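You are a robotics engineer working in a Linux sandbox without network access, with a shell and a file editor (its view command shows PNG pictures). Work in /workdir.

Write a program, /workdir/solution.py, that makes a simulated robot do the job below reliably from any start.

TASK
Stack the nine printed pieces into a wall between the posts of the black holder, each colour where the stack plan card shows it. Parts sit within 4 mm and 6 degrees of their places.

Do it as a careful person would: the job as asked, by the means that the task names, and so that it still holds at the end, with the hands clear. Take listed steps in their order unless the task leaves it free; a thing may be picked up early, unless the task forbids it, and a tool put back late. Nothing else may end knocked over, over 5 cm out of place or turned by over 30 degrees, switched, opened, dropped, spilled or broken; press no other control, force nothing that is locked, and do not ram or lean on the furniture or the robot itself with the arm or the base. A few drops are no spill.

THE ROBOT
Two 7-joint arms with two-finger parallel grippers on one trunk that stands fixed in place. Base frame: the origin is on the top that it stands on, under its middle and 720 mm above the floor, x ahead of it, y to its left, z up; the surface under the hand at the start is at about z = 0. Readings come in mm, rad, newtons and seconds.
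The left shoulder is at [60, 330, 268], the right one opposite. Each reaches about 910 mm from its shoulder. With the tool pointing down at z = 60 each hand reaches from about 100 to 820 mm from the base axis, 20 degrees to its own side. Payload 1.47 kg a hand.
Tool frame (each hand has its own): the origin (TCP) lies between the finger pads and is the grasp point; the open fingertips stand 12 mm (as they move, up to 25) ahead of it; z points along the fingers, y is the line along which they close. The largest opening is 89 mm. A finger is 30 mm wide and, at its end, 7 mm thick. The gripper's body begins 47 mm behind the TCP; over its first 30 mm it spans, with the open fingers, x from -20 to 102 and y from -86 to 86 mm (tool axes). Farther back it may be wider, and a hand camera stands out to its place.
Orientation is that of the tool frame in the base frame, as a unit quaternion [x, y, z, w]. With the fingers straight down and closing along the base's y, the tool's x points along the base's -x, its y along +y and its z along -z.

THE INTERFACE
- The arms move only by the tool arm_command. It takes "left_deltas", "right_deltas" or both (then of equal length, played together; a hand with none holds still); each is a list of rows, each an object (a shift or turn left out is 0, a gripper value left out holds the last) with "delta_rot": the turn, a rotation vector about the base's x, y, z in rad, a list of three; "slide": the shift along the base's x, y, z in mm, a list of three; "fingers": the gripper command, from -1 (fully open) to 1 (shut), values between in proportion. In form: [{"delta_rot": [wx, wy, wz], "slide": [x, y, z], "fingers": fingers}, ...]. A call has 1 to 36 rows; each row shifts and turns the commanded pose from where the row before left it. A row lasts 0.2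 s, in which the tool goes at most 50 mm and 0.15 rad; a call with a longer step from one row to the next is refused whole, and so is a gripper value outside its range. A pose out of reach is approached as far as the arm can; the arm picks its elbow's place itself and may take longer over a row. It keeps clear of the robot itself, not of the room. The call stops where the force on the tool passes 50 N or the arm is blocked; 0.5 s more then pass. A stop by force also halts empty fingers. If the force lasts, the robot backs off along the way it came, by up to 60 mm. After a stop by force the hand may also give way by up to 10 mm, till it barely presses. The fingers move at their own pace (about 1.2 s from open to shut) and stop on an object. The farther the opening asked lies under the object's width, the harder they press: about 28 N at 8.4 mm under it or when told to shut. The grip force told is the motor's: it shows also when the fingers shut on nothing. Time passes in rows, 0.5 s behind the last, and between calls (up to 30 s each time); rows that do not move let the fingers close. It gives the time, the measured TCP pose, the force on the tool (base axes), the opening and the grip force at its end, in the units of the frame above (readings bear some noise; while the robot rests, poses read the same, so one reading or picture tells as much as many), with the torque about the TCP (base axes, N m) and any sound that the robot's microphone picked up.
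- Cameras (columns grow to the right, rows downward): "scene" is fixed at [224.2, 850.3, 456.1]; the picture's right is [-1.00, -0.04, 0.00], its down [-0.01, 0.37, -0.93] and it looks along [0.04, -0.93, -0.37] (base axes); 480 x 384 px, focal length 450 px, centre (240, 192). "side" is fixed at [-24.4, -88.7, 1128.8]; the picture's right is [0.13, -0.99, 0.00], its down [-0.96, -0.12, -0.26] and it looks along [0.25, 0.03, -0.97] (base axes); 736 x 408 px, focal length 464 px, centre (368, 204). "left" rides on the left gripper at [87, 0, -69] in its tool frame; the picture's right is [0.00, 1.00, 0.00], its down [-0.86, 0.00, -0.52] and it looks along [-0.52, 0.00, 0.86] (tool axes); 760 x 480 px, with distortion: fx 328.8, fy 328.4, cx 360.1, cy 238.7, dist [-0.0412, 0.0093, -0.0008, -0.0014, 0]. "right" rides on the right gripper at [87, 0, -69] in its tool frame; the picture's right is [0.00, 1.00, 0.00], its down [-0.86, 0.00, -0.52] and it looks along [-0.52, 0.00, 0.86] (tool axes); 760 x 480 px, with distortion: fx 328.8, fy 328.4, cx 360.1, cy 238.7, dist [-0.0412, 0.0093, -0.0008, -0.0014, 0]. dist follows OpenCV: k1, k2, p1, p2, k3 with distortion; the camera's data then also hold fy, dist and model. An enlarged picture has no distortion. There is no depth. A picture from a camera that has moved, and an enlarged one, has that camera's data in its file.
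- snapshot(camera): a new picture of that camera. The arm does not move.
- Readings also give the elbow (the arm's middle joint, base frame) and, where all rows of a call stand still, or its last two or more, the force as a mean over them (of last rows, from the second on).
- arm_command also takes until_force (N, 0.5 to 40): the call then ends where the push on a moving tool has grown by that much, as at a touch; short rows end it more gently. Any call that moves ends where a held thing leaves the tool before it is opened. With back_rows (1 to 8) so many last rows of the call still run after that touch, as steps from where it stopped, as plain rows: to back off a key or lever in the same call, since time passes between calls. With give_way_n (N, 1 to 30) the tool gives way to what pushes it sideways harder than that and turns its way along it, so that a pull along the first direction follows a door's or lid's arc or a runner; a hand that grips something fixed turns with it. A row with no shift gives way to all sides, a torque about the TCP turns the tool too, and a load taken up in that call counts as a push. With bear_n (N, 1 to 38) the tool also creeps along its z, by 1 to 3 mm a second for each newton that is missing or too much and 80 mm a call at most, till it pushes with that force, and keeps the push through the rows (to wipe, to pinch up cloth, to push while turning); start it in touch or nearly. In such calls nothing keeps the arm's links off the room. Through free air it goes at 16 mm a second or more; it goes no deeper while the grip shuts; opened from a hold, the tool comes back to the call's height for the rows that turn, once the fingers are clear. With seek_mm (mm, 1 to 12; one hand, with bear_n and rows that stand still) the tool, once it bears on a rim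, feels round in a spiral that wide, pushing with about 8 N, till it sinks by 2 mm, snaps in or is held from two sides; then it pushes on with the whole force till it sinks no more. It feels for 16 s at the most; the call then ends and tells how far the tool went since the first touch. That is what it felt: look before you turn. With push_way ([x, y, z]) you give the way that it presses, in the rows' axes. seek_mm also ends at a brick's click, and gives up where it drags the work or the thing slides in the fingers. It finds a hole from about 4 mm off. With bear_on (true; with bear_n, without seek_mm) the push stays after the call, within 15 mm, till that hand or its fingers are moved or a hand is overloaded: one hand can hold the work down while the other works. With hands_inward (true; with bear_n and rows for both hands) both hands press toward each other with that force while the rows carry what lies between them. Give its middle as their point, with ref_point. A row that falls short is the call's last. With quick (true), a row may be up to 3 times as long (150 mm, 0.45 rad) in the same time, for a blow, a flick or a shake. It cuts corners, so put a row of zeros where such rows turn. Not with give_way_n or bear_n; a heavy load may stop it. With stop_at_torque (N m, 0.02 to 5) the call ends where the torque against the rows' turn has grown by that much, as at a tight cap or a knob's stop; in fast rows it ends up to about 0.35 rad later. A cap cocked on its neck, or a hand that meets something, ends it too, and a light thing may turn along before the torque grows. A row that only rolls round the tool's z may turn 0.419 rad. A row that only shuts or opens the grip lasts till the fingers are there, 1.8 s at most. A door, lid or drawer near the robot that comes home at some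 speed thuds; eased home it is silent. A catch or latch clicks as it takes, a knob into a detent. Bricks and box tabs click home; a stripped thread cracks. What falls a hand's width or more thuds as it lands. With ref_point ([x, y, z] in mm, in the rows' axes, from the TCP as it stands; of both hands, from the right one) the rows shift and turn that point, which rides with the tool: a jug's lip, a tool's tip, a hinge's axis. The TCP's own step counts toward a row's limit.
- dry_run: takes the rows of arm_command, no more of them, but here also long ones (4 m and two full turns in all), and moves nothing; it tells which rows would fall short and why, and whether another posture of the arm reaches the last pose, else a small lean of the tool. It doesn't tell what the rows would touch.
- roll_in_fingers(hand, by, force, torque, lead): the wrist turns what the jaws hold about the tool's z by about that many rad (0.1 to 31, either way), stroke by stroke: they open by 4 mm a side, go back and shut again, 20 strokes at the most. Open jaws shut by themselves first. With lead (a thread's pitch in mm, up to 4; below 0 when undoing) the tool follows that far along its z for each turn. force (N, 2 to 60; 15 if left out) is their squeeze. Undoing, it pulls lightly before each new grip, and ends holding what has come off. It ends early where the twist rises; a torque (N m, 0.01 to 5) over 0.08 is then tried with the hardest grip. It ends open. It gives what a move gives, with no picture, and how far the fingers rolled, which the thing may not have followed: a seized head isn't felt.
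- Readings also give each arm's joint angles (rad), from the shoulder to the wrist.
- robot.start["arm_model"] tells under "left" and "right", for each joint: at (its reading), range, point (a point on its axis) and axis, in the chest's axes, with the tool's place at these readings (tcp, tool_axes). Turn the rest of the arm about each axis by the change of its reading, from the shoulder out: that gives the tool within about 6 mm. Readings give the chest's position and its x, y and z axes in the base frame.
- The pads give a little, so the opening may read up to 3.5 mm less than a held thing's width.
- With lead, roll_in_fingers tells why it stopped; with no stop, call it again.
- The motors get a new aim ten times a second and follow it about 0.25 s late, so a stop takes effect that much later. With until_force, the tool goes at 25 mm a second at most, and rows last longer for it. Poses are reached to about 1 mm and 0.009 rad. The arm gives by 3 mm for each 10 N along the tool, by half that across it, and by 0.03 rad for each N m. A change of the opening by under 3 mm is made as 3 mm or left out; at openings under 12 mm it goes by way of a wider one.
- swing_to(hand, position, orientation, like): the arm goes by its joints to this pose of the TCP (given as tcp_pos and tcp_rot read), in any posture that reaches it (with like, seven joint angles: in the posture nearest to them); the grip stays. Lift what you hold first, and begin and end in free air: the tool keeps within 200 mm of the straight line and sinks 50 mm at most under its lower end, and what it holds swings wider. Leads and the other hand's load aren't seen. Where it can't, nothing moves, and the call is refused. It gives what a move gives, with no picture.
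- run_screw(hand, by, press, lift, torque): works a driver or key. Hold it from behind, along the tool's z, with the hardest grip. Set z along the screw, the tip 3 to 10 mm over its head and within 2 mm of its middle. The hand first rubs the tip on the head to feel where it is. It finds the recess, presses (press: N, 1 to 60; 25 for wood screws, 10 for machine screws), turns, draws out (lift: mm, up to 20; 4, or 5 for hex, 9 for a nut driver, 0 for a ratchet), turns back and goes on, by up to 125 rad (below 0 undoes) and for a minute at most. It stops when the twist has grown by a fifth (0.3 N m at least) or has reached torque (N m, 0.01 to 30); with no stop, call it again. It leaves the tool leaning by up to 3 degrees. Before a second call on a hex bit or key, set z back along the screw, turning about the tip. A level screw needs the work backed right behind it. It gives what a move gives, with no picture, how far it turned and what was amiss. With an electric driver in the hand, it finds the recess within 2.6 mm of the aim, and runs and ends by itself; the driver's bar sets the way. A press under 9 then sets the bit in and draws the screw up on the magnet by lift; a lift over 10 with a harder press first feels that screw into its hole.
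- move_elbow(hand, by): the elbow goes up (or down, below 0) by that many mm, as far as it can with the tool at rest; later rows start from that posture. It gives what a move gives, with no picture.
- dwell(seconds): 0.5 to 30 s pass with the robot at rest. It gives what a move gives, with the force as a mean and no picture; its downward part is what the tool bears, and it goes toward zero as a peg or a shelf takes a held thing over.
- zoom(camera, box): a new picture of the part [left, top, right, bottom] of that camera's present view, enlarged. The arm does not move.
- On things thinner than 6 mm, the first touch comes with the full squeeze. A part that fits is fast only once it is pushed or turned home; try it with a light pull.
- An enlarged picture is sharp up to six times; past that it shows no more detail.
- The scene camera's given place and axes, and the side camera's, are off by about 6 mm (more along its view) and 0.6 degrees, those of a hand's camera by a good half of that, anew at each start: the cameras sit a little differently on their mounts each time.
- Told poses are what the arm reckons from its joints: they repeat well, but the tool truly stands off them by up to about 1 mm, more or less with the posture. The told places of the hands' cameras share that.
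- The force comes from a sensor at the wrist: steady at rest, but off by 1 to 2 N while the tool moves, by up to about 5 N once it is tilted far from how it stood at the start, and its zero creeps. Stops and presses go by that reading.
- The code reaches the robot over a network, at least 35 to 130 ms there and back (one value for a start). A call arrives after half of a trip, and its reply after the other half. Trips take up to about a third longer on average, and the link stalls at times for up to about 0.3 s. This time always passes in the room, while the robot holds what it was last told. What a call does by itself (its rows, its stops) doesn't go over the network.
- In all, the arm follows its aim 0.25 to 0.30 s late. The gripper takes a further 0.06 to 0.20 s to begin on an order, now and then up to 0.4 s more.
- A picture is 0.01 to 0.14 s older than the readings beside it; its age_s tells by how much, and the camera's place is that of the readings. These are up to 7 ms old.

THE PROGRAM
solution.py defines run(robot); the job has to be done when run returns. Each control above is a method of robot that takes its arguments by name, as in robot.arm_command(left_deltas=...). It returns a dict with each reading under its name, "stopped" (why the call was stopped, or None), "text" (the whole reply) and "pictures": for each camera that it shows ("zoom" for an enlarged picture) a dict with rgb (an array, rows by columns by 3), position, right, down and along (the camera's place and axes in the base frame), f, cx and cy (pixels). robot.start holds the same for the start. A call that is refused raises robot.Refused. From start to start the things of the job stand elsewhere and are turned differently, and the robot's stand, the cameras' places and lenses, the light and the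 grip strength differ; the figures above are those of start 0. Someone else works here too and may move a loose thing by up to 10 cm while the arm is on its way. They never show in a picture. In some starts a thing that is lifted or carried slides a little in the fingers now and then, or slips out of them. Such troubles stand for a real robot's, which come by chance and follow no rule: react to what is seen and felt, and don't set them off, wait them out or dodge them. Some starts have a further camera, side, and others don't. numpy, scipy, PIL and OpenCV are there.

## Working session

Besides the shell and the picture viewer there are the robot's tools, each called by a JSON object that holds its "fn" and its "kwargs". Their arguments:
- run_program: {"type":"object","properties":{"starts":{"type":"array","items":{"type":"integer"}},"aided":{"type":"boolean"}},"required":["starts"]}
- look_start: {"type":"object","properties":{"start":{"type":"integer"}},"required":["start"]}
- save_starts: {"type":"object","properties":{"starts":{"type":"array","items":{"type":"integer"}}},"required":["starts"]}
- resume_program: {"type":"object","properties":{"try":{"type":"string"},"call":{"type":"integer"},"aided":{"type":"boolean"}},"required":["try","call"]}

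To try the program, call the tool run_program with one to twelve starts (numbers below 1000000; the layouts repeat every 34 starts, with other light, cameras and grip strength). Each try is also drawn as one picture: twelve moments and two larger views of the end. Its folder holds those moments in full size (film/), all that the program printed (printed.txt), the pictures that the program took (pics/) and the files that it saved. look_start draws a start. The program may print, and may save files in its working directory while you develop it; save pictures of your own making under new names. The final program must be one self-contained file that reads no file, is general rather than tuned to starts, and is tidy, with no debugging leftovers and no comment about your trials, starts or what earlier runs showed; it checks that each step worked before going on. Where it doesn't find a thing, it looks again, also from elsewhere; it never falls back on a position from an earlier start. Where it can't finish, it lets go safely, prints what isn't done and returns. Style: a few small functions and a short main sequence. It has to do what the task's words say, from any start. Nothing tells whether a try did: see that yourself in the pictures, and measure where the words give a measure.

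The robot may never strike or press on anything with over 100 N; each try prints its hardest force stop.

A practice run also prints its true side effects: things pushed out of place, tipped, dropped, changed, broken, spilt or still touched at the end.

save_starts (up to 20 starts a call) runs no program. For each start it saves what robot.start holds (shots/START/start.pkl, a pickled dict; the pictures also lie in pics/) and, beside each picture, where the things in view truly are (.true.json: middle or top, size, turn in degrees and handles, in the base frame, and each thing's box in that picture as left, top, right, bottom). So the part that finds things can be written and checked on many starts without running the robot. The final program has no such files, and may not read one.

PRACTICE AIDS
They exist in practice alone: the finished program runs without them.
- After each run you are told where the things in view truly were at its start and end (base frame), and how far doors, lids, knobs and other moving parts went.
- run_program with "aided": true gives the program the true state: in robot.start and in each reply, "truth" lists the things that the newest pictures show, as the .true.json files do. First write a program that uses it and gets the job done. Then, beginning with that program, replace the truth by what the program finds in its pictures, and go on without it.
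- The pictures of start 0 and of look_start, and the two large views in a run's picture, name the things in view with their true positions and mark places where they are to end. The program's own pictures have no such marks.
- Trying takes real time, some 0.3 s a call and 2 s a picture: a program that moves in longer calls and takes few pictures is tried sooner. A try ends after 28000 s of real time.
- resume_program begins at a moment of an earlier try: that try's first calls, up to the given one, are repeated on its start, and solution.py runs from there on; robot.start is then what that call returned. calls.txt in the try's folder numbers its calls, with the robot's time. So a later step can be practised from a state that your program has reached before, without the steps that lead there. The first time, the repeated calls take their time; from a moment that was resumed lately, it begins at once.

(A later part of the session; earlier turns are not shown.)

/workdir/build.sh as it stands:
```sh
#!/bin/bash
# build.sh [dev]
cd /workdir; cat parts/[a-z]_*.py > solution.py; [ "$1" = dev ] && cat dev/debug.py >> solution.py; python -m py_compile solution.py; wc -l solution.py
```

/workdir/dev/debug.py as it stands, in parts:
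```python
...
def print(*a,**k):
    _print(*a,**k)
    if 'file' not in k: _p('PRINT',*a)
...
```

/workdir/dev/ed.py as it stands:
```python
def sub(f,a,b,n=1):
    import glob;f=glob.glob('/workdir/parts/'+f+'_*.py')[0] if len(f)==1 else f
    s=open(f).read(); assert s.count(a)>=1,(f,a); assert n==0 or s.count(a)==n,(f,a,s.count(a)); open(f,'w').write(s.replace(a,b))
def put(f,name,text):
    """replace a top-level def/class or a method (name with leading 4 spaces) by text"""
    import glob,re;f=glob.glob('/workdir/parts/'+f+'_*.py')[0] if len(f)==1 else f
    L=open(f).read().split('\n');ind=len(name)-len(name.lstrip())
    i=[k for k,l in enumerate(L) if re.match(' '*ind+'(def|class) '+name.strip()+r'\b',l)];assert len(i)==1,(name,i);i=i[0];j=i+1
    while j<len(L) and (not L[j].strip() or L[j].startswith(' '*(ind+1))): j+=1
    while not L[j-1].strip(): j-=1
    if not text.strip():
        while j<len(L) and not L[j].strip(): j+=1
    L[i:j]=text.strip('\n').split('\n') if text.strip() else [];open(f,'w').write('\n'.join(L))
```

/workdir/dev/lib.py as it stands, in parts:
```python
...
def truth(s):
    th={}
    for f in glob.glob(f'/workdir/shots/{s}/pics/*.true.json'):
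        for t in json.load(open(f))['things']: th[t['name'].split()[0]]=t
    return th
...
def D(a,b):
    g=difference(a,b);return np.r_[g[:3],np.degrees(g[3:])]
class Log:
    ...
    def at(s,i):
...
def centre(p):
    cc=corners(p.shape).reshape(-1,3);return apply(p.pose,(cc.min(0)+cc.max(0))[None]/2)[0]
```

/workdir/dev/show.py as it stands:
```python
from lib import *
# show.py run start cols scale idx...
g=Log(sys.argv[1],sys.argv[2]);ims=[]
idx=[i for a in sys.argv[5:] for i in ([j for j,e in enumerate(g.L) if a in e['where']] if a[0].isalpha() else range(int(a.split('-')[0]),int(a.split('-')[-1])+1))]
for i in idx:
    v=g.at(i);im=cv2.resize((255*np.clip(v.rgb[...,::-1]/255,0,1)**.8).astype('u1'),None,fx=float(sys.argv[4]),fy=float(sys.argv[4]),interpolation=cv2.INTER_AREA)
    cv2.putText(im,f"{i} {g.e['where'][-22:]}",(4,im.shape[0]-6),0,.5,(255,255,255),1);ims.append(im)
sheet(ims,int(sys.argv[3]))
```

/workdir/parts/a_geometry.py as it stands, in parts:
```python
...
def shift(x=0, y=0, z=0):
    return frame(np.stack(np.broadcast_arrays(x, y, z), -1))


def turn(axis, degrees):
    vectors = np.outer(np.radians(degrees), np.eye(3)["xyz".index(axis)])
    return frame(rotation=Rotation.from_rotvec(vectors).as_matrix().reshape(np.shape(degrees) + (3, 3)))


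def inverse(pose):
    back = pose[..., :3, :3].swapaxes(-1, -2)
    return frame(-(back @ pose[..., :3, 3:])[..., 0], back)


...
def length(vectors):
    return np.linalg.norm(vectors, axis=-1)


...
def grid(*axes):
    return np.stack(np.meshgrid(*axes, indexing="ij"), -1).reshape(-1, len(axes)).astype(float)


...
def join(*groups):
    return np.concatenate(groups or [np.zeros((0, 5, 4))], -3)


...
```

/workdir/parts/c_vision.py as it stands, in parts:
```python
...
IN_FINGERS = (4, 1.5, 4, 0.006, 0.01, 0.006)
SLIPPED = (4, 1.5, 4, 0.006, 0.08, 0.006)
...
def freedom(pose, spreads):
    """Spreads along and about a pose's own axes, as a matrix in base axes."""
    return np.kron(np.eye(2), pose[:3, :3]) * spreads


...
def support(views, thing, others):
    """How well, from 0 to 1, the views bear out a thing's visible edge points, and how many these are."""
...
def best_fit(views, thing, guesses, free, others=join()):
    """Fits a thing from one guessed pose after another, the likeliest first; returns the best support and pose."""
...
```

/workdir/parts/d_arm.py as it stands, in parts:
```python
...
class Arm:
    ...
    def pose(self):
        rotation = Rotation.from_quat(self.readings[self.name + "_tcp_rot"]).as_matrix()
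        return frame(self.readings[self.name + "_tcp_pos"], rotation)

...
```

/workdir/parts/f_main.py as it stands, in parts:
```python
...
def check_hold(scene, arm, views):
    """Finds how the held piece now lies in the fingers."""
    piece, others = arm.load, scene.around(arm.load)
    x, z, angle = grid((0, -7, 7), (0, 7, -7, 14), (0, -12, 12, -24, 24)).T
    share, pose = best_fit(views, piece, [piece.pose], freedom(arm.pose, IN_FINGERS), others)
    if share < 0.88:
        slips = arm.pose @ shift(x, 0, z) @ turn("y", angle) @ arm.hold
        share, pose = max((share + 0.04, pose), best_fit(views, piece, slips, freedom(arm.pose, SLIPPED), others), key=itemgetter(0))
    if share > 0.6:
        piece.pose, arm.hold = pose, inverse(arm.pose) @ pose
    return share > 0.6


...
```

```bash
cd /workdir && grep -E "PLAN|PRINT|SLIP|INSPECT|MOUNT" runs/012_start14/trace.txt | cut -c1-170; cat dev/t1.py
```

```text
MOUNT left [-0.69 -1.99  6.51  0.08 -0.05  0.1 ] holder [280.62 -51.15  -0.02   0.01  -0.02 -90.04]
MOUNT right [-2.25 -4.29 -4.91  0.06 -0.37  0.07] holder [282.32 -50.16  -0.03   0.02  -0.02 -90.03]
PLAN teal right cost 15.7 at [396.79 119.79  13.61] tilt 30 w 27 -> [402.34 -30.23  55.63] 60
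PLAN teal left cost 14.7 at [403.46 -30.75  55.63] tilt 45 w 27 -> [ 162.29 -110.09   13.51] 45
PLAN teal left cost 4.3 at [ 161.84 -110.05   13.51] tilt 0 w 27 -> wall 0
PLAN orange left cost 25.5 at [326.03 182.19  13.63] tilt 30 w 27 -> [462.49 229.74  48.67] 60
PLAN orange right cost 8.5 at [462.25 229.79  48.66] tilt 60 w 27 -> wall 30
PLAN red right cost 18.2 at [ 197.31 -271.83   13.61] tilt 30 w 55 -> [362.49 229.8   27.62] 60
PLAN red left cost 3.2 at [363.01 229.78  27.62] tilt 0 w 27 -> wall 0
PLAN pink right cost 15.9 at [ 438.85 -370.73   13.6 ] tilt 45 w 27 -> [ 442.13 -390.25   48.64] 45
      SLIP True [-1.8  -0.38  4.44  0.06  6.99 -0.03] 0.88 64
PRINT Trying again: the pink piece cannot be set down as planned
      SLIP True [ 1.37 -0.4  -4.15  0.04 -7.66 -0.06] 0.91 56
      INSPECT teal [-0.13  0.15  0.04  0.61 -0.02 -0.02]
      INSPECT orange [ 0.09  0.46  0.1   0.13 -0.35 -0.4 ]
      INSPECT red [-0.55  0.2  -0.38  0.88  0.04  0.36]
PLAN pink right cost 15.8 at [ 422.2  -390.91   13.63] tilt 45 w 55 -> [ 442.13 -390.25   48.64] 45
PLAN pink right cost 13.0 at [ 442.72 -390.83   48.67] tilt 45 w 27 -> [ 402.16 -330.23   27.66] 18
PLAN pink right cost 4.1 at [ 402.35 -329.96   27.66] tilt 27 w 27 -> wall 0
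PLAN white right cost 17.8 at [ 315.94 -270.87   13.62] tilt 45 w 27 -> [ 342.15 -350.19   34.6 ] 45
PLAN white right cost 7.1 at [ 344.1  -350.18   34.6 ] tilt 60 w 27 -> wall 30
PLAN green left cost 17.5 at [316.65 345.94  13.6 ] tilt 45 w 27 -> [362.45 169.8   29.15] 60
PLAN green left cost 4.3 at [363.67 169.87  29.18] tilt 45 w 27 -> wall 0
PLAN yellow left cost 11.6 at [ 99.13 103.08  13.6 ] tilt 15 w 55 -> [322.49 229.82  13.6 ] 15
PLAN yellow left cost 12.5 at [322.72 230.21  13.6 ] tilt 45 w 55 -> [402.5  249.77  27.64] 45
PLAN yellow left cost 2.8 at [402.6  250.59  27.67] tilt 0 w 27 -> wall 0
PLAN purple right cost 15.6 at [ 292.89 -445.56   13.58] tilt 45 w 55 -> [ 302.1  -430.17   41.57] 45
PLAN purple right cost 3.7 at [ 302.29 -430.73   41.56] tilt 0 w 27 -> wall 0
PLAN blue left cost 17.1 at [194.65 327.64  13.63] tilt 45 w 27 -> [282.54 329.84  34.06] 60
PLAN blue left cost 4.2 at [281.43 330.22  34.1 ] tilt 30 w 27 -> wall 15
      INSPECT teal [-0.07  0.41  0.11  0.6   0.39  0.28]
      INSPECT orange [ 0.36  0.79  0.05  0.04  0.16 -0.63]
      INSPECT red [ 0.3   0.49 -0.35  0.69  0.11  0.58]
      INSPECT pink [ 0.19  1.24  0.24  0.63  0.7  -0.2 ]
      INSPECT white [-0.06 -0.08 -0.67  0.42  0.24 -0.3 ]
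      INSPECT green [ 0.05  0.18 -0.98  0.24  0.27 -0.13]
      INSPECT yellow [ 0.12  0.56 -0.44  0.57 -0.3  -0.35]
      INSPECT purple [ 0.61  0.32  0.3   0.42  0.02 -0.72]
      INSPECT blue [ 0.58  0.21 -0.22  1.01  0.4   0.1 ]
PRINT The wall is built as the card shows it.
PRINT real 1338 s, cpu 200 s, 150 pictures
import pickle,time,sys,json,glob
exec(''.join(open(f'parts/{n}.py').read() for n in('a_geometry','b_shapes','c_vision')))
np.set_printoptions(precision=1,suppress=True,linewidth=170)
from col import truth
PAL=np.array([[180,100,255],[0,0,255],[0,128,255],[0,255,255],[0,200,0],[160,160,0],[255,60,0],[160,0,120],[255,255,255],[0,0,0],[90,110,130]],'u1')
def xyh(T): return np.r_[T[:2,3],np.degrees(np.arctan2(T[1,0],T[0,0]))]
ims=[];L={}
for s in range(int(sys.argv[1]),int(sys.argv[2])):
    d=pickle.load(open(f'shots/{s}/start.pkl','rb'));th=truth(s);t=time.time();V={}
    for c,p in d['pictures'].items():
        bl=MAST
        if c in('left','right'):
            bl=join(bl,placed(frame(d[c+'_tcp_pos'],Rotation.from_quat(d[c+'_tcp_rot']).as_matrix()),join(*[box((-19,k*41,-60),(19,k*62,15)) for k in(-1,1)])))
        if c!='side': V[c]=View(p,table_colour(p['rgb']),bl)
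    vs=list(V.values());card=Thing('white',CARD,find_card(vs))
    if card.pose is None: print(s,'no card');continue
    H=find_holder(vs,card);plan=read_plan(vs,card);t1=time.time()-t
    e=xyh(card.pose@shift(y=96.5))-np.r_[th['stack']['centre'][:2],th['stack']['yaw']] if 'stack' in th else None
    out=''
    P=np.array([[dict(P='purple',T='teal',O='orange',K='pink',G='green',R='red',B='blue',W='white',Y='yellow')[c] for c in r] for r in['PTTTTOOOK','PPGRROKKK','PBGGRRWYY','BBBGWWWYY']])
    for c in('left','right'):
        for col in COLOURS:
            pc=piece_from_plan(col,P);T=find_piece(V[c],pc,join(grown(card.solids,6),placed(card.pose,BACK_WALL),Thing('black',HOLDER,H).solids))
            if T is not None:
                cc=corners(pc.shape).reshape(-1,3);er=apply(T,(cc.min(0)+cc.max(0))[None]/2)[0]-th[col]['centre'];out+=' %s%.0f/%.0f'%(col[:2],length(er),abs((xyh(T)[2]-th[col]['yaw']+45)%90-45))+('' if abs(T[2,1])>.9 else 'UP')
    print(s,e,None if H is None else xyh(H),plan is not None and (plan==P).all(),'%.1f %.1f'%(t1,time.time()-t-t1),out)
    L[s]=(card.pose,H)
    if s in(3,9,10,13): ims+=[PAL[V[c].labels] for c in('left','right')]
pickle.dump(L,open('dev/layouts.pkl','wb'))
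if ims: cv2.imwrite('dev/m.png',cv2.resize(np.vstack([np.hstack(ims[i:i+4]) for i in(0,4)]),None,fx=.6,fy=.6,interpolation=cv2.INTER_AREA))
```

```bash
cd /workdir && sed -n 394,425p runs/012_start14/trace.txt | cut -c1-200; cd dev && python show.py 12 14 3 0.66 53-61
```

```text
  #242 pic 58 snapshot take_stock/put_down/set_on_table
      HOLD True [ 0.24  0.2  -0.37  0.01 -0.15  0.01] 0.87 57
  #243 right arm_command t=442/605 w=43.2 F=[-1.5 -0.5  0.9]  
  #244 right arm_command t=444/607 w=43.2 F=[-1.6 -0.4  0.8]  
      slide [ -7.62 -49.58  48.82] err [-0.38  0.28 -0.12 -0.07  0.08  0.03]
  #245 pic 59 snapshot take_stock/put_down/set_on_table/confirm
  #246 right swing_to t=447/610 w=43.2 F=[-0.2 -0.2  0.2]  
  #247 right arm_command t=449/611 w=88.8 F=[-0.3 -0.2  0.5]  
  #248 right dwell t=450/612 w=88.8 F=[-0.4 -0.2  0.3]  
  #249 pic 60 snapshot take_stock/inspect_wall/look_at
  #250 right swing_to t=452/615 w=88.8 F=[-0.8 -0.1  0.3]  
  #251 right dwell t=454/615 w=88.8 F=[-1.2 -0.1  0.2]  
  #252 pic 61 snapshot take_stock/inspect_wall/look_at
      wall tea 0.97/153 ora 0.93/191 red 0.95/269
      wall tea 0.97/155 ora 0.93/190 red 0.95/269
      INSPECT teal [-0.13  0.15  0.04  0.61 -0.02 -0.02]
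      INSPECT orange [ 0.09  0.46  0.1   0.13 -0.35 -0.4 ]
      INSPECT red [-0.55  0.2  -0.38  0.88  0.04  0.36]
PLAN pink right cost 15.8 at [ 422.2  -390.91   13.63] tilt 45 w 55 -> [ 442.13 -390.25   48.64] 45
  #253 right swing_to t=459/623 w=88.8 F=[-1.4 -0.2  0.8]  
  #254 right arm_command t=461/624 w=70.7 F=[-1.5 -0.1  0.8]  
  #255 pic 62 snapshot pick/confirm
  #256 right arm_command t=462/626 w=70.7 F=[-1.9 -0.4  0.8]  
      slide [ 1.61  7.06 -7.04] err [ 0.29 -0.26  0.24 -0.19  0.17  0.03]
  #257 right arm_command t=466/628 w=70.7 F=[-1.7 -0.5  0.7]  
      slide [  6.1   42.2  -42.67] err [ 0.4   0.1  -1.13  0.23 -0.09 -0.06]
  #258 right arm_command t=468/630 w=55.2 F=[-1.8 -0.5  1.2]  
  #259 right arm_command t=469/631 w=55.2 F=[-1.6 -0.9  0.1]  
      slide [-0.5   0.   50.93] err [ 0.1  -0.   -0.03  0.23 -0.09 -0.06]
  #260 right swing_to t=472/633 w=55.2 F=[-1.6 -0.8  0.2]  
  #261 right swing_to t=475/636 w=55.2 F=[-1.2 -0.5  0.8]  
  #262 pic 63 snapshot set_on_table
```

View /workdir/dev/m.png

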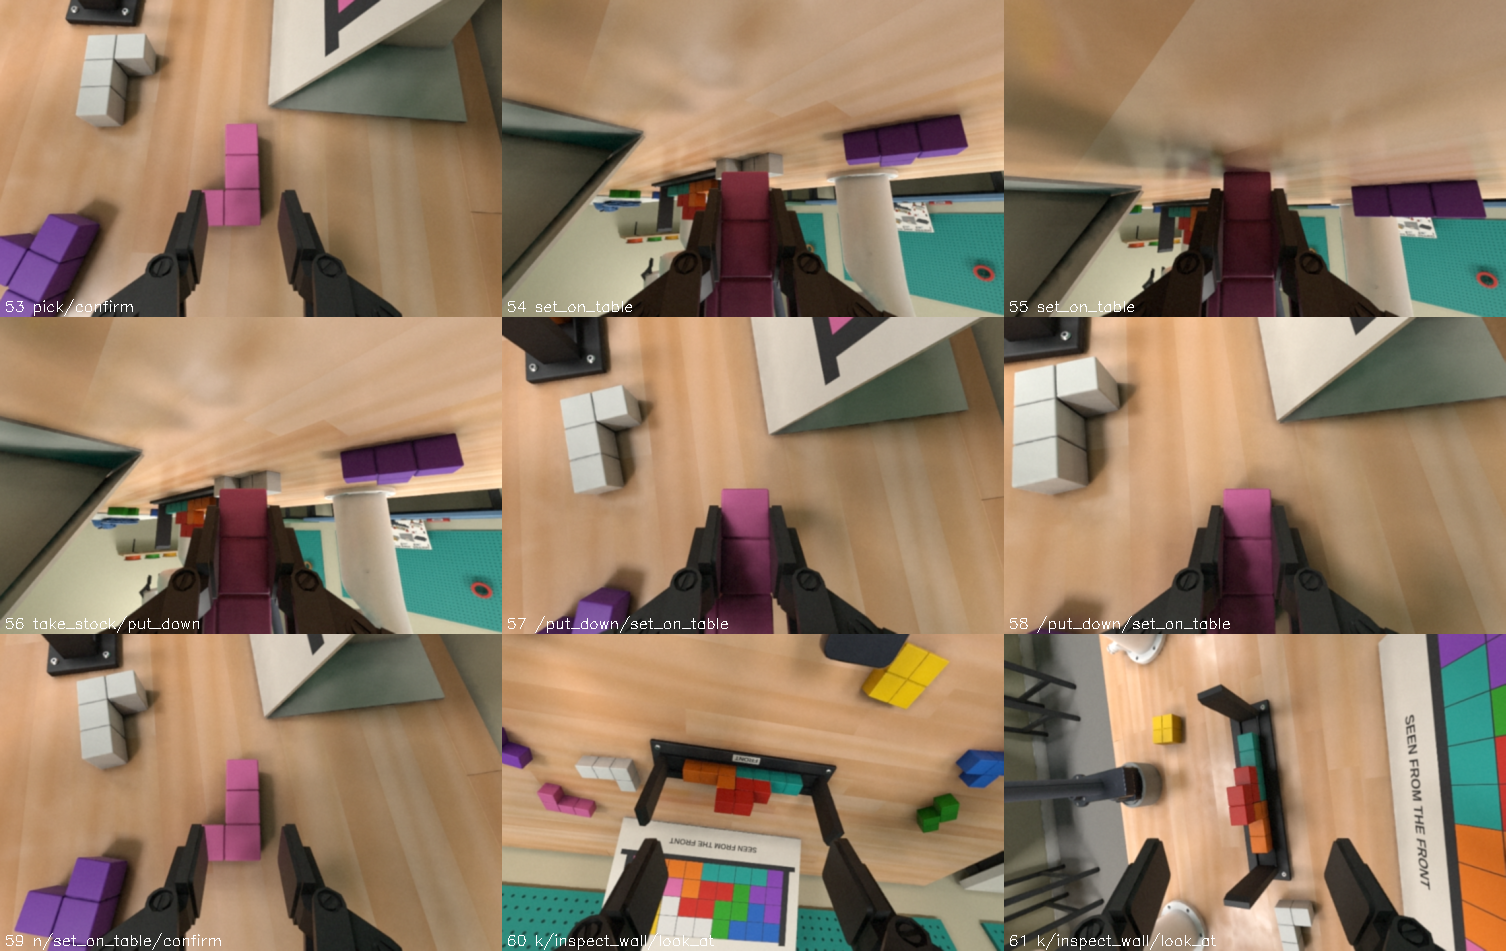

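```bash
cd /workdir/dev && cat t10.py; echo ------; cat t11.py; cat > t12.py <<'E'
from lib import *
# pieces that moved by truth before they were first picked
for d in sorted(glob.glob('/workdir/runs/%s_start*'%sys.argv[1])):
    L=pickle.load(open(d+'/log.pkl','rb'));last={};out=[]
    for i,e in enumerate(L):
        for t in e['truth'] or []:
            c=t['name'].split()[0]
            if 'centre' not in t: continue
            p=np.array(t['centre'])
            if c in last and length(p-last[c][1])>3 and all(x['piece']!=c for x in L[last[c][0]:i+1]): out.append('%s %d-%d %s'%(c,last[c][0],i,p-last[c][1]))
            last[c]=(i,p)
    print(d[-12:],len(L),out)
E
python t12.py '01[12]'
```

```text
from lib import *
import lib
SL=grid((0,-7,7),(0,7,-7),(0,-12,12,-24,24));SL=SL[np.argsort(length(SL/(7,7,12)),kind='stable')]
SLIPS=shift(SL[:,0],0,SL[:,1])@turn('y',SL[:,2])
rng=np.random.default_rng(1);R=[]
for st in sys.argv[2:]:
  g=Log(sys.argv[1],st)
  for i,e in enumerate(g.L):
    if e['where']!='set_on_table': continue
    v=g.at(i);p=g.piece;arm=g.arm;fr=freedom(arm.pose,IN_FINGERS)
    if p.colour not in g.truth: continue
    t=time.time();s0,p0=best_fit([v],p,[p.pose],fr);s1,p1=best_fit([v],p,arm.pose@SLIPS@arm.hold,fr);t=time.time()-t
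    x,z,a=rng.uniform(-1,1,3)*(8,8,24)
    s2,p2=best_fit([v],p,arm.pose@SLIPS@shift(x,0,z)@turn('y',a)@arm.hold,fr)
    def f(T): return np.r_[((centre(replace(p,pose=T))-g.truth[p.colour]['centre'])@arm.pose[:3,:3])[::2],D(arm.hold,inverse(arm.pose)@T)[4]]
    print(st,i,p.colour[:4],'%.1fs'%t,'%.2f'%s0,f(p0),'%.2f'%s1,f(p1),'%.2f'%s2,f(p2),'BAD' if not is_near(p1,p2,2.5,3) else '',flush=True)
------
from lib import *
import lib
_eo=edge_offsets;SKIP=0;GR=0
def eo(view,thing,others,reach):
    p,n,o,z=_eo(view,thing,others,reach)
    if len(p): z=z+GR*(z>.45)+SKIP*is_inside(p+6*n,grown(view.blockers,1))
    return p,n,o,z
lib.edge_offsets=eo;R=[]
for st in '0 2 6 7 8 9 10'.split():
  g=Log(11,st)
  for i,e in enumerate(g.L):
    if e['where']!='set_on_table' or (st,i)==('6',119): continue
    v=g.at(i);p=g.piece;arm=g.arm;r=[]
    for SKIP,GR,pr in((0,0,.08),(1,0,.08),(1,.4,.08),(0,0,.01),(1,0,.01),(1,0,.02)):
        t=replace(p);adjust([v],{t:freedom(arm.pose,(4,1.5,4,.006,pr,.006))})
        r.append([length((centre(t)-g.truth[p.colour]['centre'])),abs(D(arm.hold,inverse(arm.pose)@t.pose)[4])])
    R.append(r)
np.set_printoptions(precision=2);print(np.percentile(R,[50,80,95,100],axis=0).transpose(2,1,0))
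s/011_start0 86 []
s/011_start1 78 []
/011_start10 108 []
/011_start11 118 []
s/011_start2 107 []
s/011_start3 83 []
s/011_start4 73 []
s/011_start5 80 []
s/011_start6 128 []
s/011_start7 110 []
s/011_start8 106 []
s/011_start9 107 []
/012_start11 141 []
/012_start14 150 []
```

```bash
cd /workdir/dev && sed -i "s/all(x\['piece'\]!=c for x in L\[last\[c\]\[0\]:i+1\])/(all(x['piece']!=c for x in L[last[c][0]:i+1]) or e['where']=='pick\/confirm')/" t12.py && python t12.py '01[12]'
cat > t13.py <<'E'
from lib import *
# in-hand: support at no-slip vs best multi-start, against truth
x,z,a=grid((0,-7,7),(0,7,-7,14),(0,-12,12,-24,24)).T
for st in sys.argv[2:]:
  g=Log(sys.argv[1],st)
  for i,e in enumerate(g.L):
    if not e['where'].endswith('set_on_table'): continue
    v=g.at(i);p=g.piece;arm=g.arm
    if p.colour not in g.truth or arm.hold is None: continue
    s0,p0=best_fit([v],p,[p.pose],freedom(arm.pose,IN_FINGERS))
    if s0>.88: continue
    s1,p1=best_fit([v],p,arm.pose@shift(x,0,z)@turn('y',a)@arm.hold,freedom(arm.pose,SLIPPED))
    def f(T): return None if T is None else np.r_[((centre(replace(p,pose=T))-g.truth[p.colour]['centre'])@arm.pose[:3,:3])[::2],D(arm.hold,inverse(arm.pose)@T)[4]]
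    print(st,i,p.colour[:4],'%.2f'%s0,f(p0),'%.2f'%s1,f(p1),support([v],p,join())[1],flush=True)
E
python t13.py 11 0 2 6 7 8 9 10 & python t13.py 12 11 14; wait
```

```text
s/011_start0 86 []
s/011_start1 78 []
/011_start10 108 []
/011_start11 118 []
s/011_start2 107 []
s/011_start3 83 []
s/011_start4 73 []
s/011_start5 80 []
s/011_start6 128 ['orange 28-29 [-4.  1. -2.]']
s/011_start7 110 []
s/011_start8 106 []
s/011_start9 107 []
/012_start11 141 []
/012_start14 150 []
11 15 teal 0.81 [-2.1  0.9 -0.1] 0.87 [-3.   2.4  2.1] 59
0 15 teal 0.86 [ 1.   1.6 -0.4] 0.86 [ 1.7  0.6 -2.1] 75
11 16 teal 0.87 [-2.3  2.8 -0. ] 0.86 [-2.1  2.5 -0.6] 59
11 59 pink 0.88 [-0.3  0.1 -0. ] 0.89 [-0.1 -0.  -0. ] 58
6 86 yell 0.87 [-0.2 -0.7 -0. ] 0.87 [-0.2 -0.7 -0. ] 128
6 119 blue 0.79 [-5.9 -1.6  0.2] 0.94 [-0.7  0.2 12.4] 51
11 75 whit 0.84 [-0.3  0.7 -0.2] 0.86 [-0.   0.4 -0.7] 93
7 12 teal 0.84 [-0.8  0.5  0.4] 0.84 [-0.7  0.3  0.4] 75
11 114 purp 0.85 [-1.1 -0.8  0.4] 0.85 [-1.1 -0.8  0.4] 124
7 25 oran 0.86 [-0.2 -0.4  0.7] 0.91 [ 0.9 13.3 15.1] 128
8 12 teal 0.00 None 1.00 [-1.9 -0.6 -1.1] 20
11 127 blue 0.28 [11.2 -0.3 -0. ] 0.92 [ -1.   -0.2 -26.9] 102
8 56 whit 0.84 [-1.3  1.5 -0.1] 0.88 [-1.3  1.3 -1.8] 63
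14 11 teal 0.84 [ 0.1  0.5 -0. ] 0.84 [ 0.1  0.5 -0. ] 103
14 12 teal 0.84 [ 0.3  0.8 -0.1] 0.88 [-2.4 -7.  18.8] 103
9 9 teal 0.82 [-0.8 -0.5 -0.5] 0.84 [-12.1 -14.4  17.4] 103
14 15 teal 0.83 [ 1.1  2.1 -0.7] 0.83 [ 1.7  1.4 -2.5] 71
9 12 teal 0.85 [-1.   1.4 -0.2] 0.86 [-1.2  1.9  0.8] 61
14 16 teal 0.85 [ 1.6  1.2 -0.7] 0.84 [ 2.   0.8 -2.2] 73
10 44 pink 0.87 [0.7 0.3 0.1] 0.88 [0.7 0.3 0.1] 128
14 55 pink 0.85 [-0.9  1.1 -0.1] 0.88 [-2.3  4.8  4.3] 64
14 57 pink 0.79 [-2.1  4.1 -0. ] 0.91 [-1.6  1.4 -7.7] 61
14 58 pink 0.87 [-1.2  1.4 -0.1] 0.88 [-0.9  0.6 -2.5] 56
```

```bash
cd /workdir/dev && python - <<'E'
from ed import *
sub('f','if share < 0.88:','if share < 0.85:')
sub('f','(share + 0.04, pose)','(share + 0.08, pose)')
E
cd .. && ./build.sh dev && rm -rf runs/00[3-9]_* runs/010_*
```

```text
1510 solution.py
```

{"fn": "run_program", "kwargs": {"starts": [1032,1033,1035,1036,1037,1038,1039,1040,1041,1042,1043,1044], "aided": true}}

```text
start 1032: the program ran to its end; ended at 1132 s after 658 calls; force stops 0; side effects: none; picture: runs/013_start1032/film.png
truly, at the start (base frame, mm): teal straight piece middle [453.0, 130.0, 14.0], turned -89.0 degrees; purple t-shaped piece middle [241.0, -341.0, 14.0], turned 11.0 degrees; orange l-shaped piece middle [378.0, 181.0, 14.0], turned 105.0 degrees; pink l-shaped piece middle [461.0, -436.0, 14.0], turned -42.0 degrees; red zigzag piece middle [208.0, -165.0, 14.0], turned 143.0 degrees; green zigzag piece middle [410.0, 350.0, 14.0], turned 3.0 degrees; blue t-shaped piece middle [182.0, 287.0, 14.0], turned -28.0 degrees; white l-shaped piece middle [435.0, -272.0, 14.0], turned -12.0 degrees; yellow square piece middle [162.0, 149.0, 14.0], turned -60.0 degrees; stack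 plan card middle [616.0, -115.0, 133.0], turned -89.0 degrees
truly, at the end (base frame, mm): teal straight piece middle [332.0, -8.0, 22.0], turned 90.0 degrees; purple t-shaped piece middle [332.0, 48.0, 50.0], turned -90.0 degrees; orange l-shaped piece middle [332.0, -106.0, 36.0], turned -90.0 degrees; pink l-shaped piece middle [331.0, -133.0, 36.0], turned -90.0 degrees; red zigzag piece middle [332.0, -50.0, 63.0], turned 90.0 degrees; green zigzag piece middle [332.0, -8.0, 77.0], turned -90.0 degrees; blue t-shaped piece middle [333.0, 33.0, 91.0], turned -91.0 degrees; white l-shaped piece middle [331.0, -78.0, 91.0], turned -90.0 degrees; yellow square piece middle [333.0, -148.0, 91.0], turned -90.0 degrees
Trying again: the wall has changed
The wall is built as the card shows it.
real 1746 s, cpu 198 s, 162 pictures

start 1033: the program ran to its end; ended at 924 s after 516 calls; force stops 0; side effects: none; picture: runs/013_start1033/film.png
truly, at the start (base frame, mm): teal straight piece middle [541.0, 156.0, 14.0], turned -150.0 degrees; purple t-shaped piece middle [31.0, 122.0, 14.0], turned 70.0 degrees; orange l-shaped piece middle [615.0, 368.0, 14.0], turned 155.0 degrees; pink l-shaped piece middle [183.0, -118.0, 14.0], turned -153.0 degrees; red zigzag piece middle [153.0, 80.0, 14.0], turned -124.0 degrees; green zigzag piece middle [721.0, 415.0, 14.0], turned 29.0 degrees; blue t-shaped piece middle [605.0, 534.0, 14.0], turned 64.0 degrees; white l-shaped piece middle [327.0, 2.0, 14.0], turned 14.0 degrees; yellow square piece middle [463.0, 462.0, 14.0], turned -117.0 degrees; stack plan card middle [620.0, 23.0, 133.0], turned -134.0 degrees; filament reel middle [450.0, -266.0, 654.0], turned -135.0 degrees
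truly, at the end (base frame, mm): teal straight piece middle [406.0, 219.0, 22.0], turned 45.0 degrees; purple t-shaped piece middle [31.0, 122.0, 14.0], turned 70.0 degrees; orange l-shaped piece middle [337.0, 149.0, 36.0], turned -135.0 degrees; pink l-shaped piece middle [317.0, 129.0, 36.0], turned -135.0 degrees; red zigzag piece middle [376.0, 189.0, 63.0], turned -135.0 degrees; green zigzag piece middle [405.0, 218.0, 77.0], turned -135.0 degrees; blue t-shaped piece middle [605.0, 534.0, 14.0], turned 64.0 degrees; white l-shaped piece middle [356.0, 169.0, 91.0], turned -135.0 degrees; yellow square piece middle [307.0, 119.0, 91.0], turned -135.0 degrees; filament reel middle [450.0, -266.0, 654.0], turned -135.0 degrees
Trying again: the pink piece is not where it was expected
Trying again: the pink piece is not where it was expected
Trying again: no hand can move the purple piece
Trying again: no hand can move the purple piece
Trying again: no hand can move the purple piece
Trying again: no hand can move the purple piece
Trying again: no hand can move the purple piece
Trying again: no hand can move the purple piece
Trying again: no hand can move the purple piece
Not done: no hand can move the purple piece. Pieces not seen in their places: purple, blue.
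real 1523 s, cpu 185 s, 136 pictures

start 1035: the program ran to its end; ended at 999 s after 574 calls; force stops 0; side effects: none; picture: runs/013_start1035/film.png
truly, at the start (base frame, mm): teal straight piece middle [433.0, 36.0, 14.0], turned -61.0 degrees; purple t-shaped piece middle [296.0, -470.0, 14.0], turned 16.0 degrees; orange l-shaped piece middle [359.0, 228.0, 14.0], turned 73.0 degrees; pink l-shaped piece middle [433.0, -391.0, 14.0], turned -58.0 degrees; red zigzag piece middle [216.0, -168.0, 14.0], turned 153.0 degrees; green zigzag piece middle [446.0, 386.0, 14.0], turned 171.0 degrees; blue t-shaped piece middle [192.0, 342.0, 14.0], turned 121.0 degrees; white l-shaped piece middle [382.0, -225.0, 14.0], turned -78.0 degrees; yellow square piece middle [155.0, 160.0, 14.0], turned -56.0 degrees; stack plan card middle [619.0, -59.0, 133.0], turned -88.0 degrees
truly, at the end (base frame, mm): teal straight piece middle [332.0, -7.0, 22.0], turned -90.0 degrees; purple t-shaped piece middle [332.0, 48.0, 50.0], turned -90.0 degrees; orange l-shaped piece middle [333.0, -106.0, 36.0], turned -90.0 degrees; pink l-shaped piece middle [332.0, -134.0, 36.0], turned -90.0 degrees; red zigzag piece middle [333.0, -50.0, 63.0], turned 90.0 degrees; green zigzag piece middle [332.0, -8.0, 77.0], turned -90.0 degrees; blue t-shaped piece middle [332.0, 34.0, 91.0], turned -90.0 degrees; white l-shaped piece middle [332.0, -78.0, 91.0], turned -90.0 degrees; yellow square piece middle [332.0, -148.0, 91.0], turned 90.0 degrees
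The wall is built as the card shows it.
real 1580 s, cpu 158 s, 139 pictures

start 1036: the program ran to its end; ended at 1274 s after 676 calls; force stops 0; side effects: none; picture: runs/013_start1036/film.png
truly, at the start (base frame, mm): teal straight piece middle [385.0, 70.0, 14.0], turned -72.0 degrees; purple t-shaped piece middle [207.0, -433.0, 14.0], turned 172.0 degrees; orange l-shaped piece middle [312.0, 191.0, 14.0], turned -172.0 degrees; pink l-shaped piece middle [322.0, -498.0, 14.0], turned 72.0 degrees; red zigzag piece middle [96.0, -168.0, 14.0], turned -12.0 degrees; green zigzag piece middle [210.0, 346.0, 14.0], turned 13.0 degrees; blue t-shaped piece middle [209.0, 194.0, 14.0], turned 78.0 degrees; white l-shaped piece middle [318.0, -280.0, 14.0], turned -178.0 degrees; yellow square piece middle [134.0, 82.0, 14.0], turned -63.0 degrees; stack plan card middle [575.0, -24.0, 133.0], turned -90.0 degrees
truly, at the end (base frame, mm): teal straight piece middle [282.0, -8.0, 22.0], turned 90.0 degrees; purple t-shaped piece middle [283.0, 48.0, 50.0], turned -90.0 degrees; orange l-shaped piece middle [282.0, -106.0, 36.0], turned -90.0 degrees; pink l-shaped piece middle [283.0, -134.0, 36.0], turned -90.0 degrees; red zigzag piece middle [284.0, -51.0, 63.0], turned -90.0 degrees; green zigzag piece middle [284.0, -9.0, 77.0], turned -90.0 degrees; blue t-shaped piece middle [284.0, 34.0, 91.0], turned 90.0 degrees; white l-shaped piece middle [282.0, -78.0, 91.0], turned -90.0 degrees; yellow square piece middle [282.0, -148.0, 91.0], turned 90.0 degrees
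Trying again: the teal piece did not go into its place
Trying again: the pink piece met something above the wall
Trying again: the wall has changed
The wall is built as the card shows it.
real 2047 s, cpu 259 s, 169 pictures

start 1037: the program ran to its end; ended at 1247 s after 705 calls; force stops 0; side effects: none; picture: runs/013_start1037/film.png
truly, at the start (base frame, mm): teal straight piece middle [415.0, 169.0, 14.0], turned -84.0 degrees; purple t-shaped piece middle [247.0, -309.0, 14.0], turned -173.0 degrees; orange l-shaped piece middle [318.0, 187.0, 14.0], turned 76.0 degrees; pink l-shaped piece middle [325.0, -429.0, 14.0], turned -133.0 degrees; red zigzag piece middle [152.0, -247.0, 14.0], turned -97.0 degrees; green zigzag piece middle [341.0, 306.0, 14.0], turned -80.0 degrees; blue t-shaped piece middle [234.0, 332.0, 14.0], turned 119.0 degrees; white l-shaped piece middle [333.0, -287.0, 14.0], turned 101.0 degrees; yellow square piece middle [126.0, 104.0, 14.0], turned -88.0 degrees; stack plan card middle [568.0, -55.0, 133.0], turned -89.0 degrees
truly, at the end (base frame, mm): teal straight piece middle [282.0, -8.0, 22.0], turned 90.0 degrees; purple t-shaped piece middle [282.0, 48.0, 50.0], turned -90.0 degrees; orange l-shaped piece middle [282.0, -106.0, 36.0], turned -90.0 degrees; pink l-shaped piece middle [282.0, -133.0, 36.0], turned -90.0 degrees; red zigzag piece middle [282.0, -50.0, 63.0], turned -90.0 degrees; green zigzag piece middle [282.0, -8.0, 77.0], turned 90.0 degrees; blue t-shaped piece middle [282.0, 34.0, 91.0], turned 90.0 degrees; white l-shaped piece middle [282.0, -78.0, 91.0], turned -90.0 degrees; yellow square piece middle [282.0, -148.0, 91.0], turned -90.0 degrees
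Trying again: the pink piece is not where it was expected
Trying again: the white piece is not where it was expected
Trying again: the wall has changed
The wall is built as the card shows it.
real 1934 s, cpu 220 s, 177 pictures

start 1038: the program ran to its end; ended at 1085 s after 594 calls; force stops 0; side effects: none; picture: runs/013_start1038/film.png
truly, at the start (base frame, mm): teal straight piece middle [440.0, 470.0, 14.0], turned -108.0 degrees; purple t-shaped piece middle [211.0, -77.0, 14.0], turned 5.0 degrees; orange l-shaped piece middle [374.0, 585.0, 14.0], turned 89.0 degrees; pink l-shaped piece middle [515.0, -59.0, 14.0], turned 53.0 degrees; red zigzag piece middle [218.0, 148.0, 14.0], turned -88.0 degrees; green zigzag piece middle [394.0, 693.0, 14.0], turned 66.0 degrees; blue t-shaped piece middle [231.0, 672.0, 14.0], turned 72.0 degrees; white l-shaped piece middle [432.0, 124.0, 14.0], turned -126.0 degrees; yellow square piece middle [190.0, 534.0, 14.0], turned -96.0 degrees
truly, at the end (base frame, mm): teal straight piece middle [332.0, 342.0, 22.0], turned 90.0 degrees; purple t-shaped piece middle [332.0, 398.0, 50.0], turned -90.0 degrees; orange l-shaped piece middle [332.0, 244.0, 36.0], turned -90.0 degrees; pink l-shaped piece middle [332.0, 216.0, 36.0], turned -90.0 degrees; red zigzag piece middle [332.0, 300.0, 63.0], turned 90.0 degrees; green zigzag piece middle [332.0, 342.0, 77.0], turned -90.0 degrees; blue t-shaped piece middle [333.0, 384.0, 91.0], turned 90.0 degrees; white l-shaped piece middle [332.0, 272.0, 91.0], turned -90.0 degrees; yellow square piece middle [332.0, 203.0, 91.0], turned -90.0 degrees
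Trying again: the pink piece is not where it was expected
Trying again: the pink piece has slid too far in the fingers
The wall is built as the card shows it.
real 1764 s, cpu 200 s, 154 pictures

start 1039: the program ran to its end; ended at 931 s after 548 calls; force stops 0; side effects: none; picture: runs/013_start1039/film.png
truly, at the start (base frame, mm): teal straight piece middle [432.0, 192.0, 14.0], turned -103.0 degrees; purple t-shaped piece middle [209.0, -405.0, 14.0], turned -25.0 degrees; orange l-shaped piece middle [335.0, 165.0, 14.0], turned -128.0 degrees; pink l-shaped piece middle [436.0, -414.0, 14.0], turned 93.0 degrees; red zigzag piece middle [347.0, -302.0, 14.0], turned -11.0 degrees; green zigzag piece middle [351.0, 298.0, 14.0], turned 2.0 degrees; blue t-shaped piece middle [208.0, 240.0, 14.0], turned 71.0 degrees; white l-shaped piece middle [402.0, -194.0, 14.0], turned 89.0 degrees; yellow square piece middle [111.0, 171.0, 14.0], turned -111.0 degrees; stack plan card middle [558.0, -108.0, 133.0], turned -88.0 degrees
truly, at the end (base frame, mm): teal straight piece middle [282.0, -8.0, 22.0], turned 90.0 degrees; purple t-shaped piece middle [282.0, 48.0, 50.0], turned -90.0 degrees; orange l-shaped piece middle [283.0, -106.0, 36.0], turned -90.0 degrees; pink l-shaped piece middle [282.0, -134.0, 36.0], turned -90.0 degrees; red zigzag piece middle [282.0, -50.0, 63.0], turned 90.0 degrees; green zigzag piece middle [282.0, -8.0, 77.0], turned -90.0 degrees; blue t-shaped piece middle [283.0, 33.0, 91.0], turned -90.0 degrees; white l-shaped piece middle [283.0, -78.0, 91.0], turned -90.0 degrees; yellow square piece middle [283.0, -148.0, 91.0], turned 90.0 degrees
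Trying again: the pink piece is not where it was expected
The wall is built as the card shows it.
real 1461 s, cpu 155 s, 137 pictures

start 1040: the program ran to its end; ended at 965 s after 535 calls; force stops 0; side effects: none; picture: runs/013_start1040/film.png
truly, at the start (base frame, mm): teal straight piece middle [551.0, 165.0, 14.0], turned -123.0 degrees; purple t-shaped piece middle [138.0, -14.0, 14.0], turned 130.0 degrees; orange l-shaped piece middle [572.0, 344.0, 14.0], turned 40.0 degrees; pink l-shaped piece middle [240.0, -77.0, 14.0], turned -177.0 degrees; red zigzag piece middle [194.0, 103.0, 14.0], turned -147.0 degrees; green zigzag piece middle [750.0, 346.0, 14.0], turned -51.0 degrees; blue t-shaped piece middle [549.0, 511.0, 14.0], turned -30.0 degrees; white l-shaped piece middle [367.0, 15.0, 14.0], turned 157.0 degrees; yellow square piece middle [491.0, 419.0, 14.0], turned -89.0 degrees; stack plan card middle [572.0, -26.0, 133.0], turned -136.0 degrees
truly, at the end (base frame, mm): teal straight piece middle [406.0, 218.0, 22.0], turned -135.0 degrees; purple t-shaped piece middle [446.0, 259.0, 50.0], turned -135.0 degrees; orange l-shaped piece middle [336.0, 149.0, 36.0], turned -135.0 degrees; pink l-shaped piece middle [316.0, 130.0, 36.0], turned -135.0 degrees; red zigzag piece middle [376.0, 188.0, 63.0], turned 45.0 degrees; green zigzag piece middle [405.0, 218.0, 77.0], turned -135.0 degrees; blue t-shaped piece middle [435.0, 248.0, 91.0], turned -135.0 degrees; white l-shaped piece middle [356.0, 169.0, 91.0], turned -135.0 degrees; yellow square piece middle [307.0, 120.0, 91.0], turned -135.0 degrees
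The wall is built as the card shows it.
real 1539 s, cpu 163 s, 145 pictures

start 1041: the program ran to its end; ended at 1077 s after 607 calls; force stops 0; side effects: none; picture: runs/013_start1041/film.png
truly, at the start (base frame, mm): teal straight piece middle [392.0, 54.0, 14.0], turned -60.0 degrees; purple t-shaped piece middle [199.0, -432.0, 14.0], turned -21.0 degrees; orange l-shaped piece middle [310.0, 176.0, 14.0], turned 70.0 degrees; pink l-shaped piece middle [382.0, -420.0, 14.0], turned 127.0 degrees; red zigzag piece middle [186.0, -227.0, 14.0], turned -54.0 degrees; green zigzag piece middle [347.0, 312.0, 14.0], turned -27.0 degrees; blue t-shaped piece middle [222.0, 342.0, 14.0], turned 113.0 degrees; white l-shaped piece middle [339.0, -284.0, 14.0], turned -148.0 degrees; yellow square piece middle [185.0, 218.0, 14.0], turned -112.0 degrees; stack plan card middle [561.0, -81.0, 133.0], turned -88.0 degrees
truly, at the end (base frame, mm): teal straight piece middle [282.0, -8.0, 22.0], turned -90.0 degrees; purple t-shaped piece middle [282.0, 48.0, 50.0], turned -90.0 degrees; orange l-shaped piece middle [282.0, -106.0, 36.0], turned -90.0 degrees; pink l-shaped piece middle [281.0, -134.0, 36.0], turned -90.0 degrees; red zigzag piece middle [282.0, -50.0, 63.0], turned 90.0 degrees; green zigzag piece middle [282.0, -9.0, 77.0], turned -90.0 degrees; blue t-shaped piece middle [282.0, 33.0, 91.0], turned 90.0 degrees; white l-shaped piece middle [282.0, -78.0, 91.0], turned -90.0 degrees; yellow square piece middle [282.0, -148.0, 91.0], turned 90.0 degrees
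Trying again: the purple piece has slid too far in the fingers
The wall is built as the card shows it.
real 1728 s, cpu 192 s, 154 pictures

start 1042: the program ran to its end; ended at 987 s after 555 calls; force stops 0; side effects: none; picture: runs/013_start1042/film.png
truly, at the start (base frame, mm): teal straight piece middle [494.0, 183.0, 14.0], turned -87.0 degrees; purple t-shaped piece middle [268.0, -442.0, 14.0], turned 25.0 degrees; orange l-shaped piece middle [377.0, 183.0, 14.0], turned -73.0 degrees; pink l-shaped piece middle [406.0, -439.0, 14.0], turned -91.0 degrees; red zigzag piece middle [190.0, -175.0, 14.0], turned -85.0 degrees; green zigzag piece middle [440.0, 320.0, 14.0], turned 29.0 degrees; blue t-shaped piece middle [210.0, 336.0, 14.0], turned 102.0 degrees; white l-shaped piece middle [401.0, -312.0, 14.0], turned -109.0 degrees; yellow square piece middle [241.0, 220.0, 14.0], turned 111.0 degrees; stack plan card middle [626.0, -72.0, 133.0], turned -90.0 degrees
truly, at the end (base frame, mm): teal straight piece middle [333.0, -8.0, 22.0], turned -90.0 degrees; purple t-shaped piece middle [332.0, 48.0, 50.0], turned -90.0 degrees; orange l-shaped piece middle [332.0, -107.0, 36.0], turned -90.0 degrees; pink l-shaped piece middle [333.0, -134.0, 36.0], turned -90.0 degrees; red zigzag piece middle [332.0, -50.0, 63.0], turned 90.0 degrees; green zigzag piece middle [332.0, -8.0, 77.0], turned 90.0 degrees; blue t-shaped piece middle [332.0, 33.0, 91.0], turned 90.0 degrees; white l-shaped piece middle [332.0, -78.0, 91.0], turned -90.0 degrees; yellow square piece middle [332.0, -148.0, 91.0], turned 90.0 degrees
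The wall is built as the card shows it.
real 1551 s, cpu 162 s, 136 pictures

start 1043: the program ran to its end; ended at 1095 s after 602 calls; force stops 0; side effects: none; picture: runs/013_start1043/film.png
truly, at the start (base frame, mm): teal straight piece middle [454.0, 318.0, 14.0], turned 88.0 degrees; purple t-shaped piece middle [206.0, -170.0, 14.0], turned -24.0 degrees; orange l-shaped piece middle [360.0, 433.0, 14.0], turned 62.0 degrees; pink l-shaped piece middle [414.0, -196.0, 14.0], turned -84.0 degrees; red zigzag piece middle [169.0, 42.0, 14.0], turned -64.0 degrees; green zigzag piece middle [453.0, 512.0, 14.0], turned -8.0 degrees; blue t-shaped piece middle [247.0, 546.0, 14.0], turned 62.0 degrees; white l-shaped piece middle [451.0, 36.0, 14.0], turned 104.0 degrees; yellow square piece middle [196.0, 372.0, 14.0], turned -90.0 degrees; stack plan card middle [627.0, 179.0, 133.0], turned -90.0 degrees
truly, at the end (base frame, mm): teal straight piece middle [332.0, 242.0, 22.0], turned 90.0 degrees; purple t-shaped piece middle [332.0, 298.0, 50.0], turned -90.0 degrees; orange l-shaped piece middle [332.0, 144.0, 36.0], turned -90.0 degrees; pink l-shaped piece middle [333.0, 116.0, 36.0], turned -90.0 degrees; red zigzag piece middle [332.0, 200.0, 63.0], turned 90.0 degrees; green zigzag piece middle [332.0, 242.0, 77.0], turned -90.0 degrees; blue t-shaped piece middle [333.0, 283.0, 91.0], turned 91.0 degrees; white l-shaped piece middle [333.0, 172.0, 91.0], turned -90.0 degrees; yellow square piece middle [332.0, 102.0, 91.0], turned -90.0 degrees
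Trying again: the pink piece is not where it was expected
Trying again: the wall has changed
The wall is built as the card shows it.
real 1661 s, cpu 178 s, 151 pictures

start 1044: the program ran to its end; ended at 983 s after 556 calls; force stops 0; side effects: none; picture: runs/013_start1044/film.png
truly, at the start (base frame, mm): teal straight piece middle [426.0, 117.0, 14.0], turned 84.0 degrees; purple t-shaped piece middle [199.0, -340.0, 14.0], turned 23.0 degrees; orange l-shaped piece middle [357.0, 197.0, 14.0], turned 93.0 degrees; pink l-shaped piece middle [418.0, -476.0, 14.0], turned -162.0 degrees; red zigzag piece middle [199.0, -194.0, 14.0], turned -58.0 degrees; green zigzag piece middle [455.0, 389.0, 14.0], turned -112.0 degrees; blue t-shaped piece middle [214.0, 200.0, 14.0], turned 86.0 degrees; white l-shaped piece middle [388.0, -315.0, 14.0], turned 96.0 degrees; yellow square piece middle [215.0, 79.0, 14.0], turned -33.0 degrees; stack plan card middle [626.0, -50.0, 133.0], turned -90.0 degrees; tape roll middle [706.0, 410.0, 542.0], turned -90.0 degrees
truly, at the end (base frame, mm): teal straight piece middle [332.0, -7.0, 22.0], turned 90.0 degrees; purple t-shaped piece middle [333.0, 48.0, 50.0], turned -90.0 degrees; orange l-shaped piece middle [332.0, -106.0, 36.0], turned -90.0 degrees; pink l-shaped piece middle [332.0, -134.0, 36.0], turned -90.0 degrees; red zigzag piece middle [333.0, -50.0, 63.0], turned 90.0 degrees; green zigzag piece middle [332.0, -8.0, 77.0], turned -90.0 degrees; blue t-shaped piece middle [332.0, 33.0, 91.0], turned -90.0 degrees; white l-shaped piece middle [332.0, -78.0, 91.0], turned -90.0 degrees; yellow square piece middle [332.0, -147.0, 91.0], turned 90.0 degrees
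The wall is built as the card shows it.
real 1557 s, cpu 176 s, 136 pictures
```

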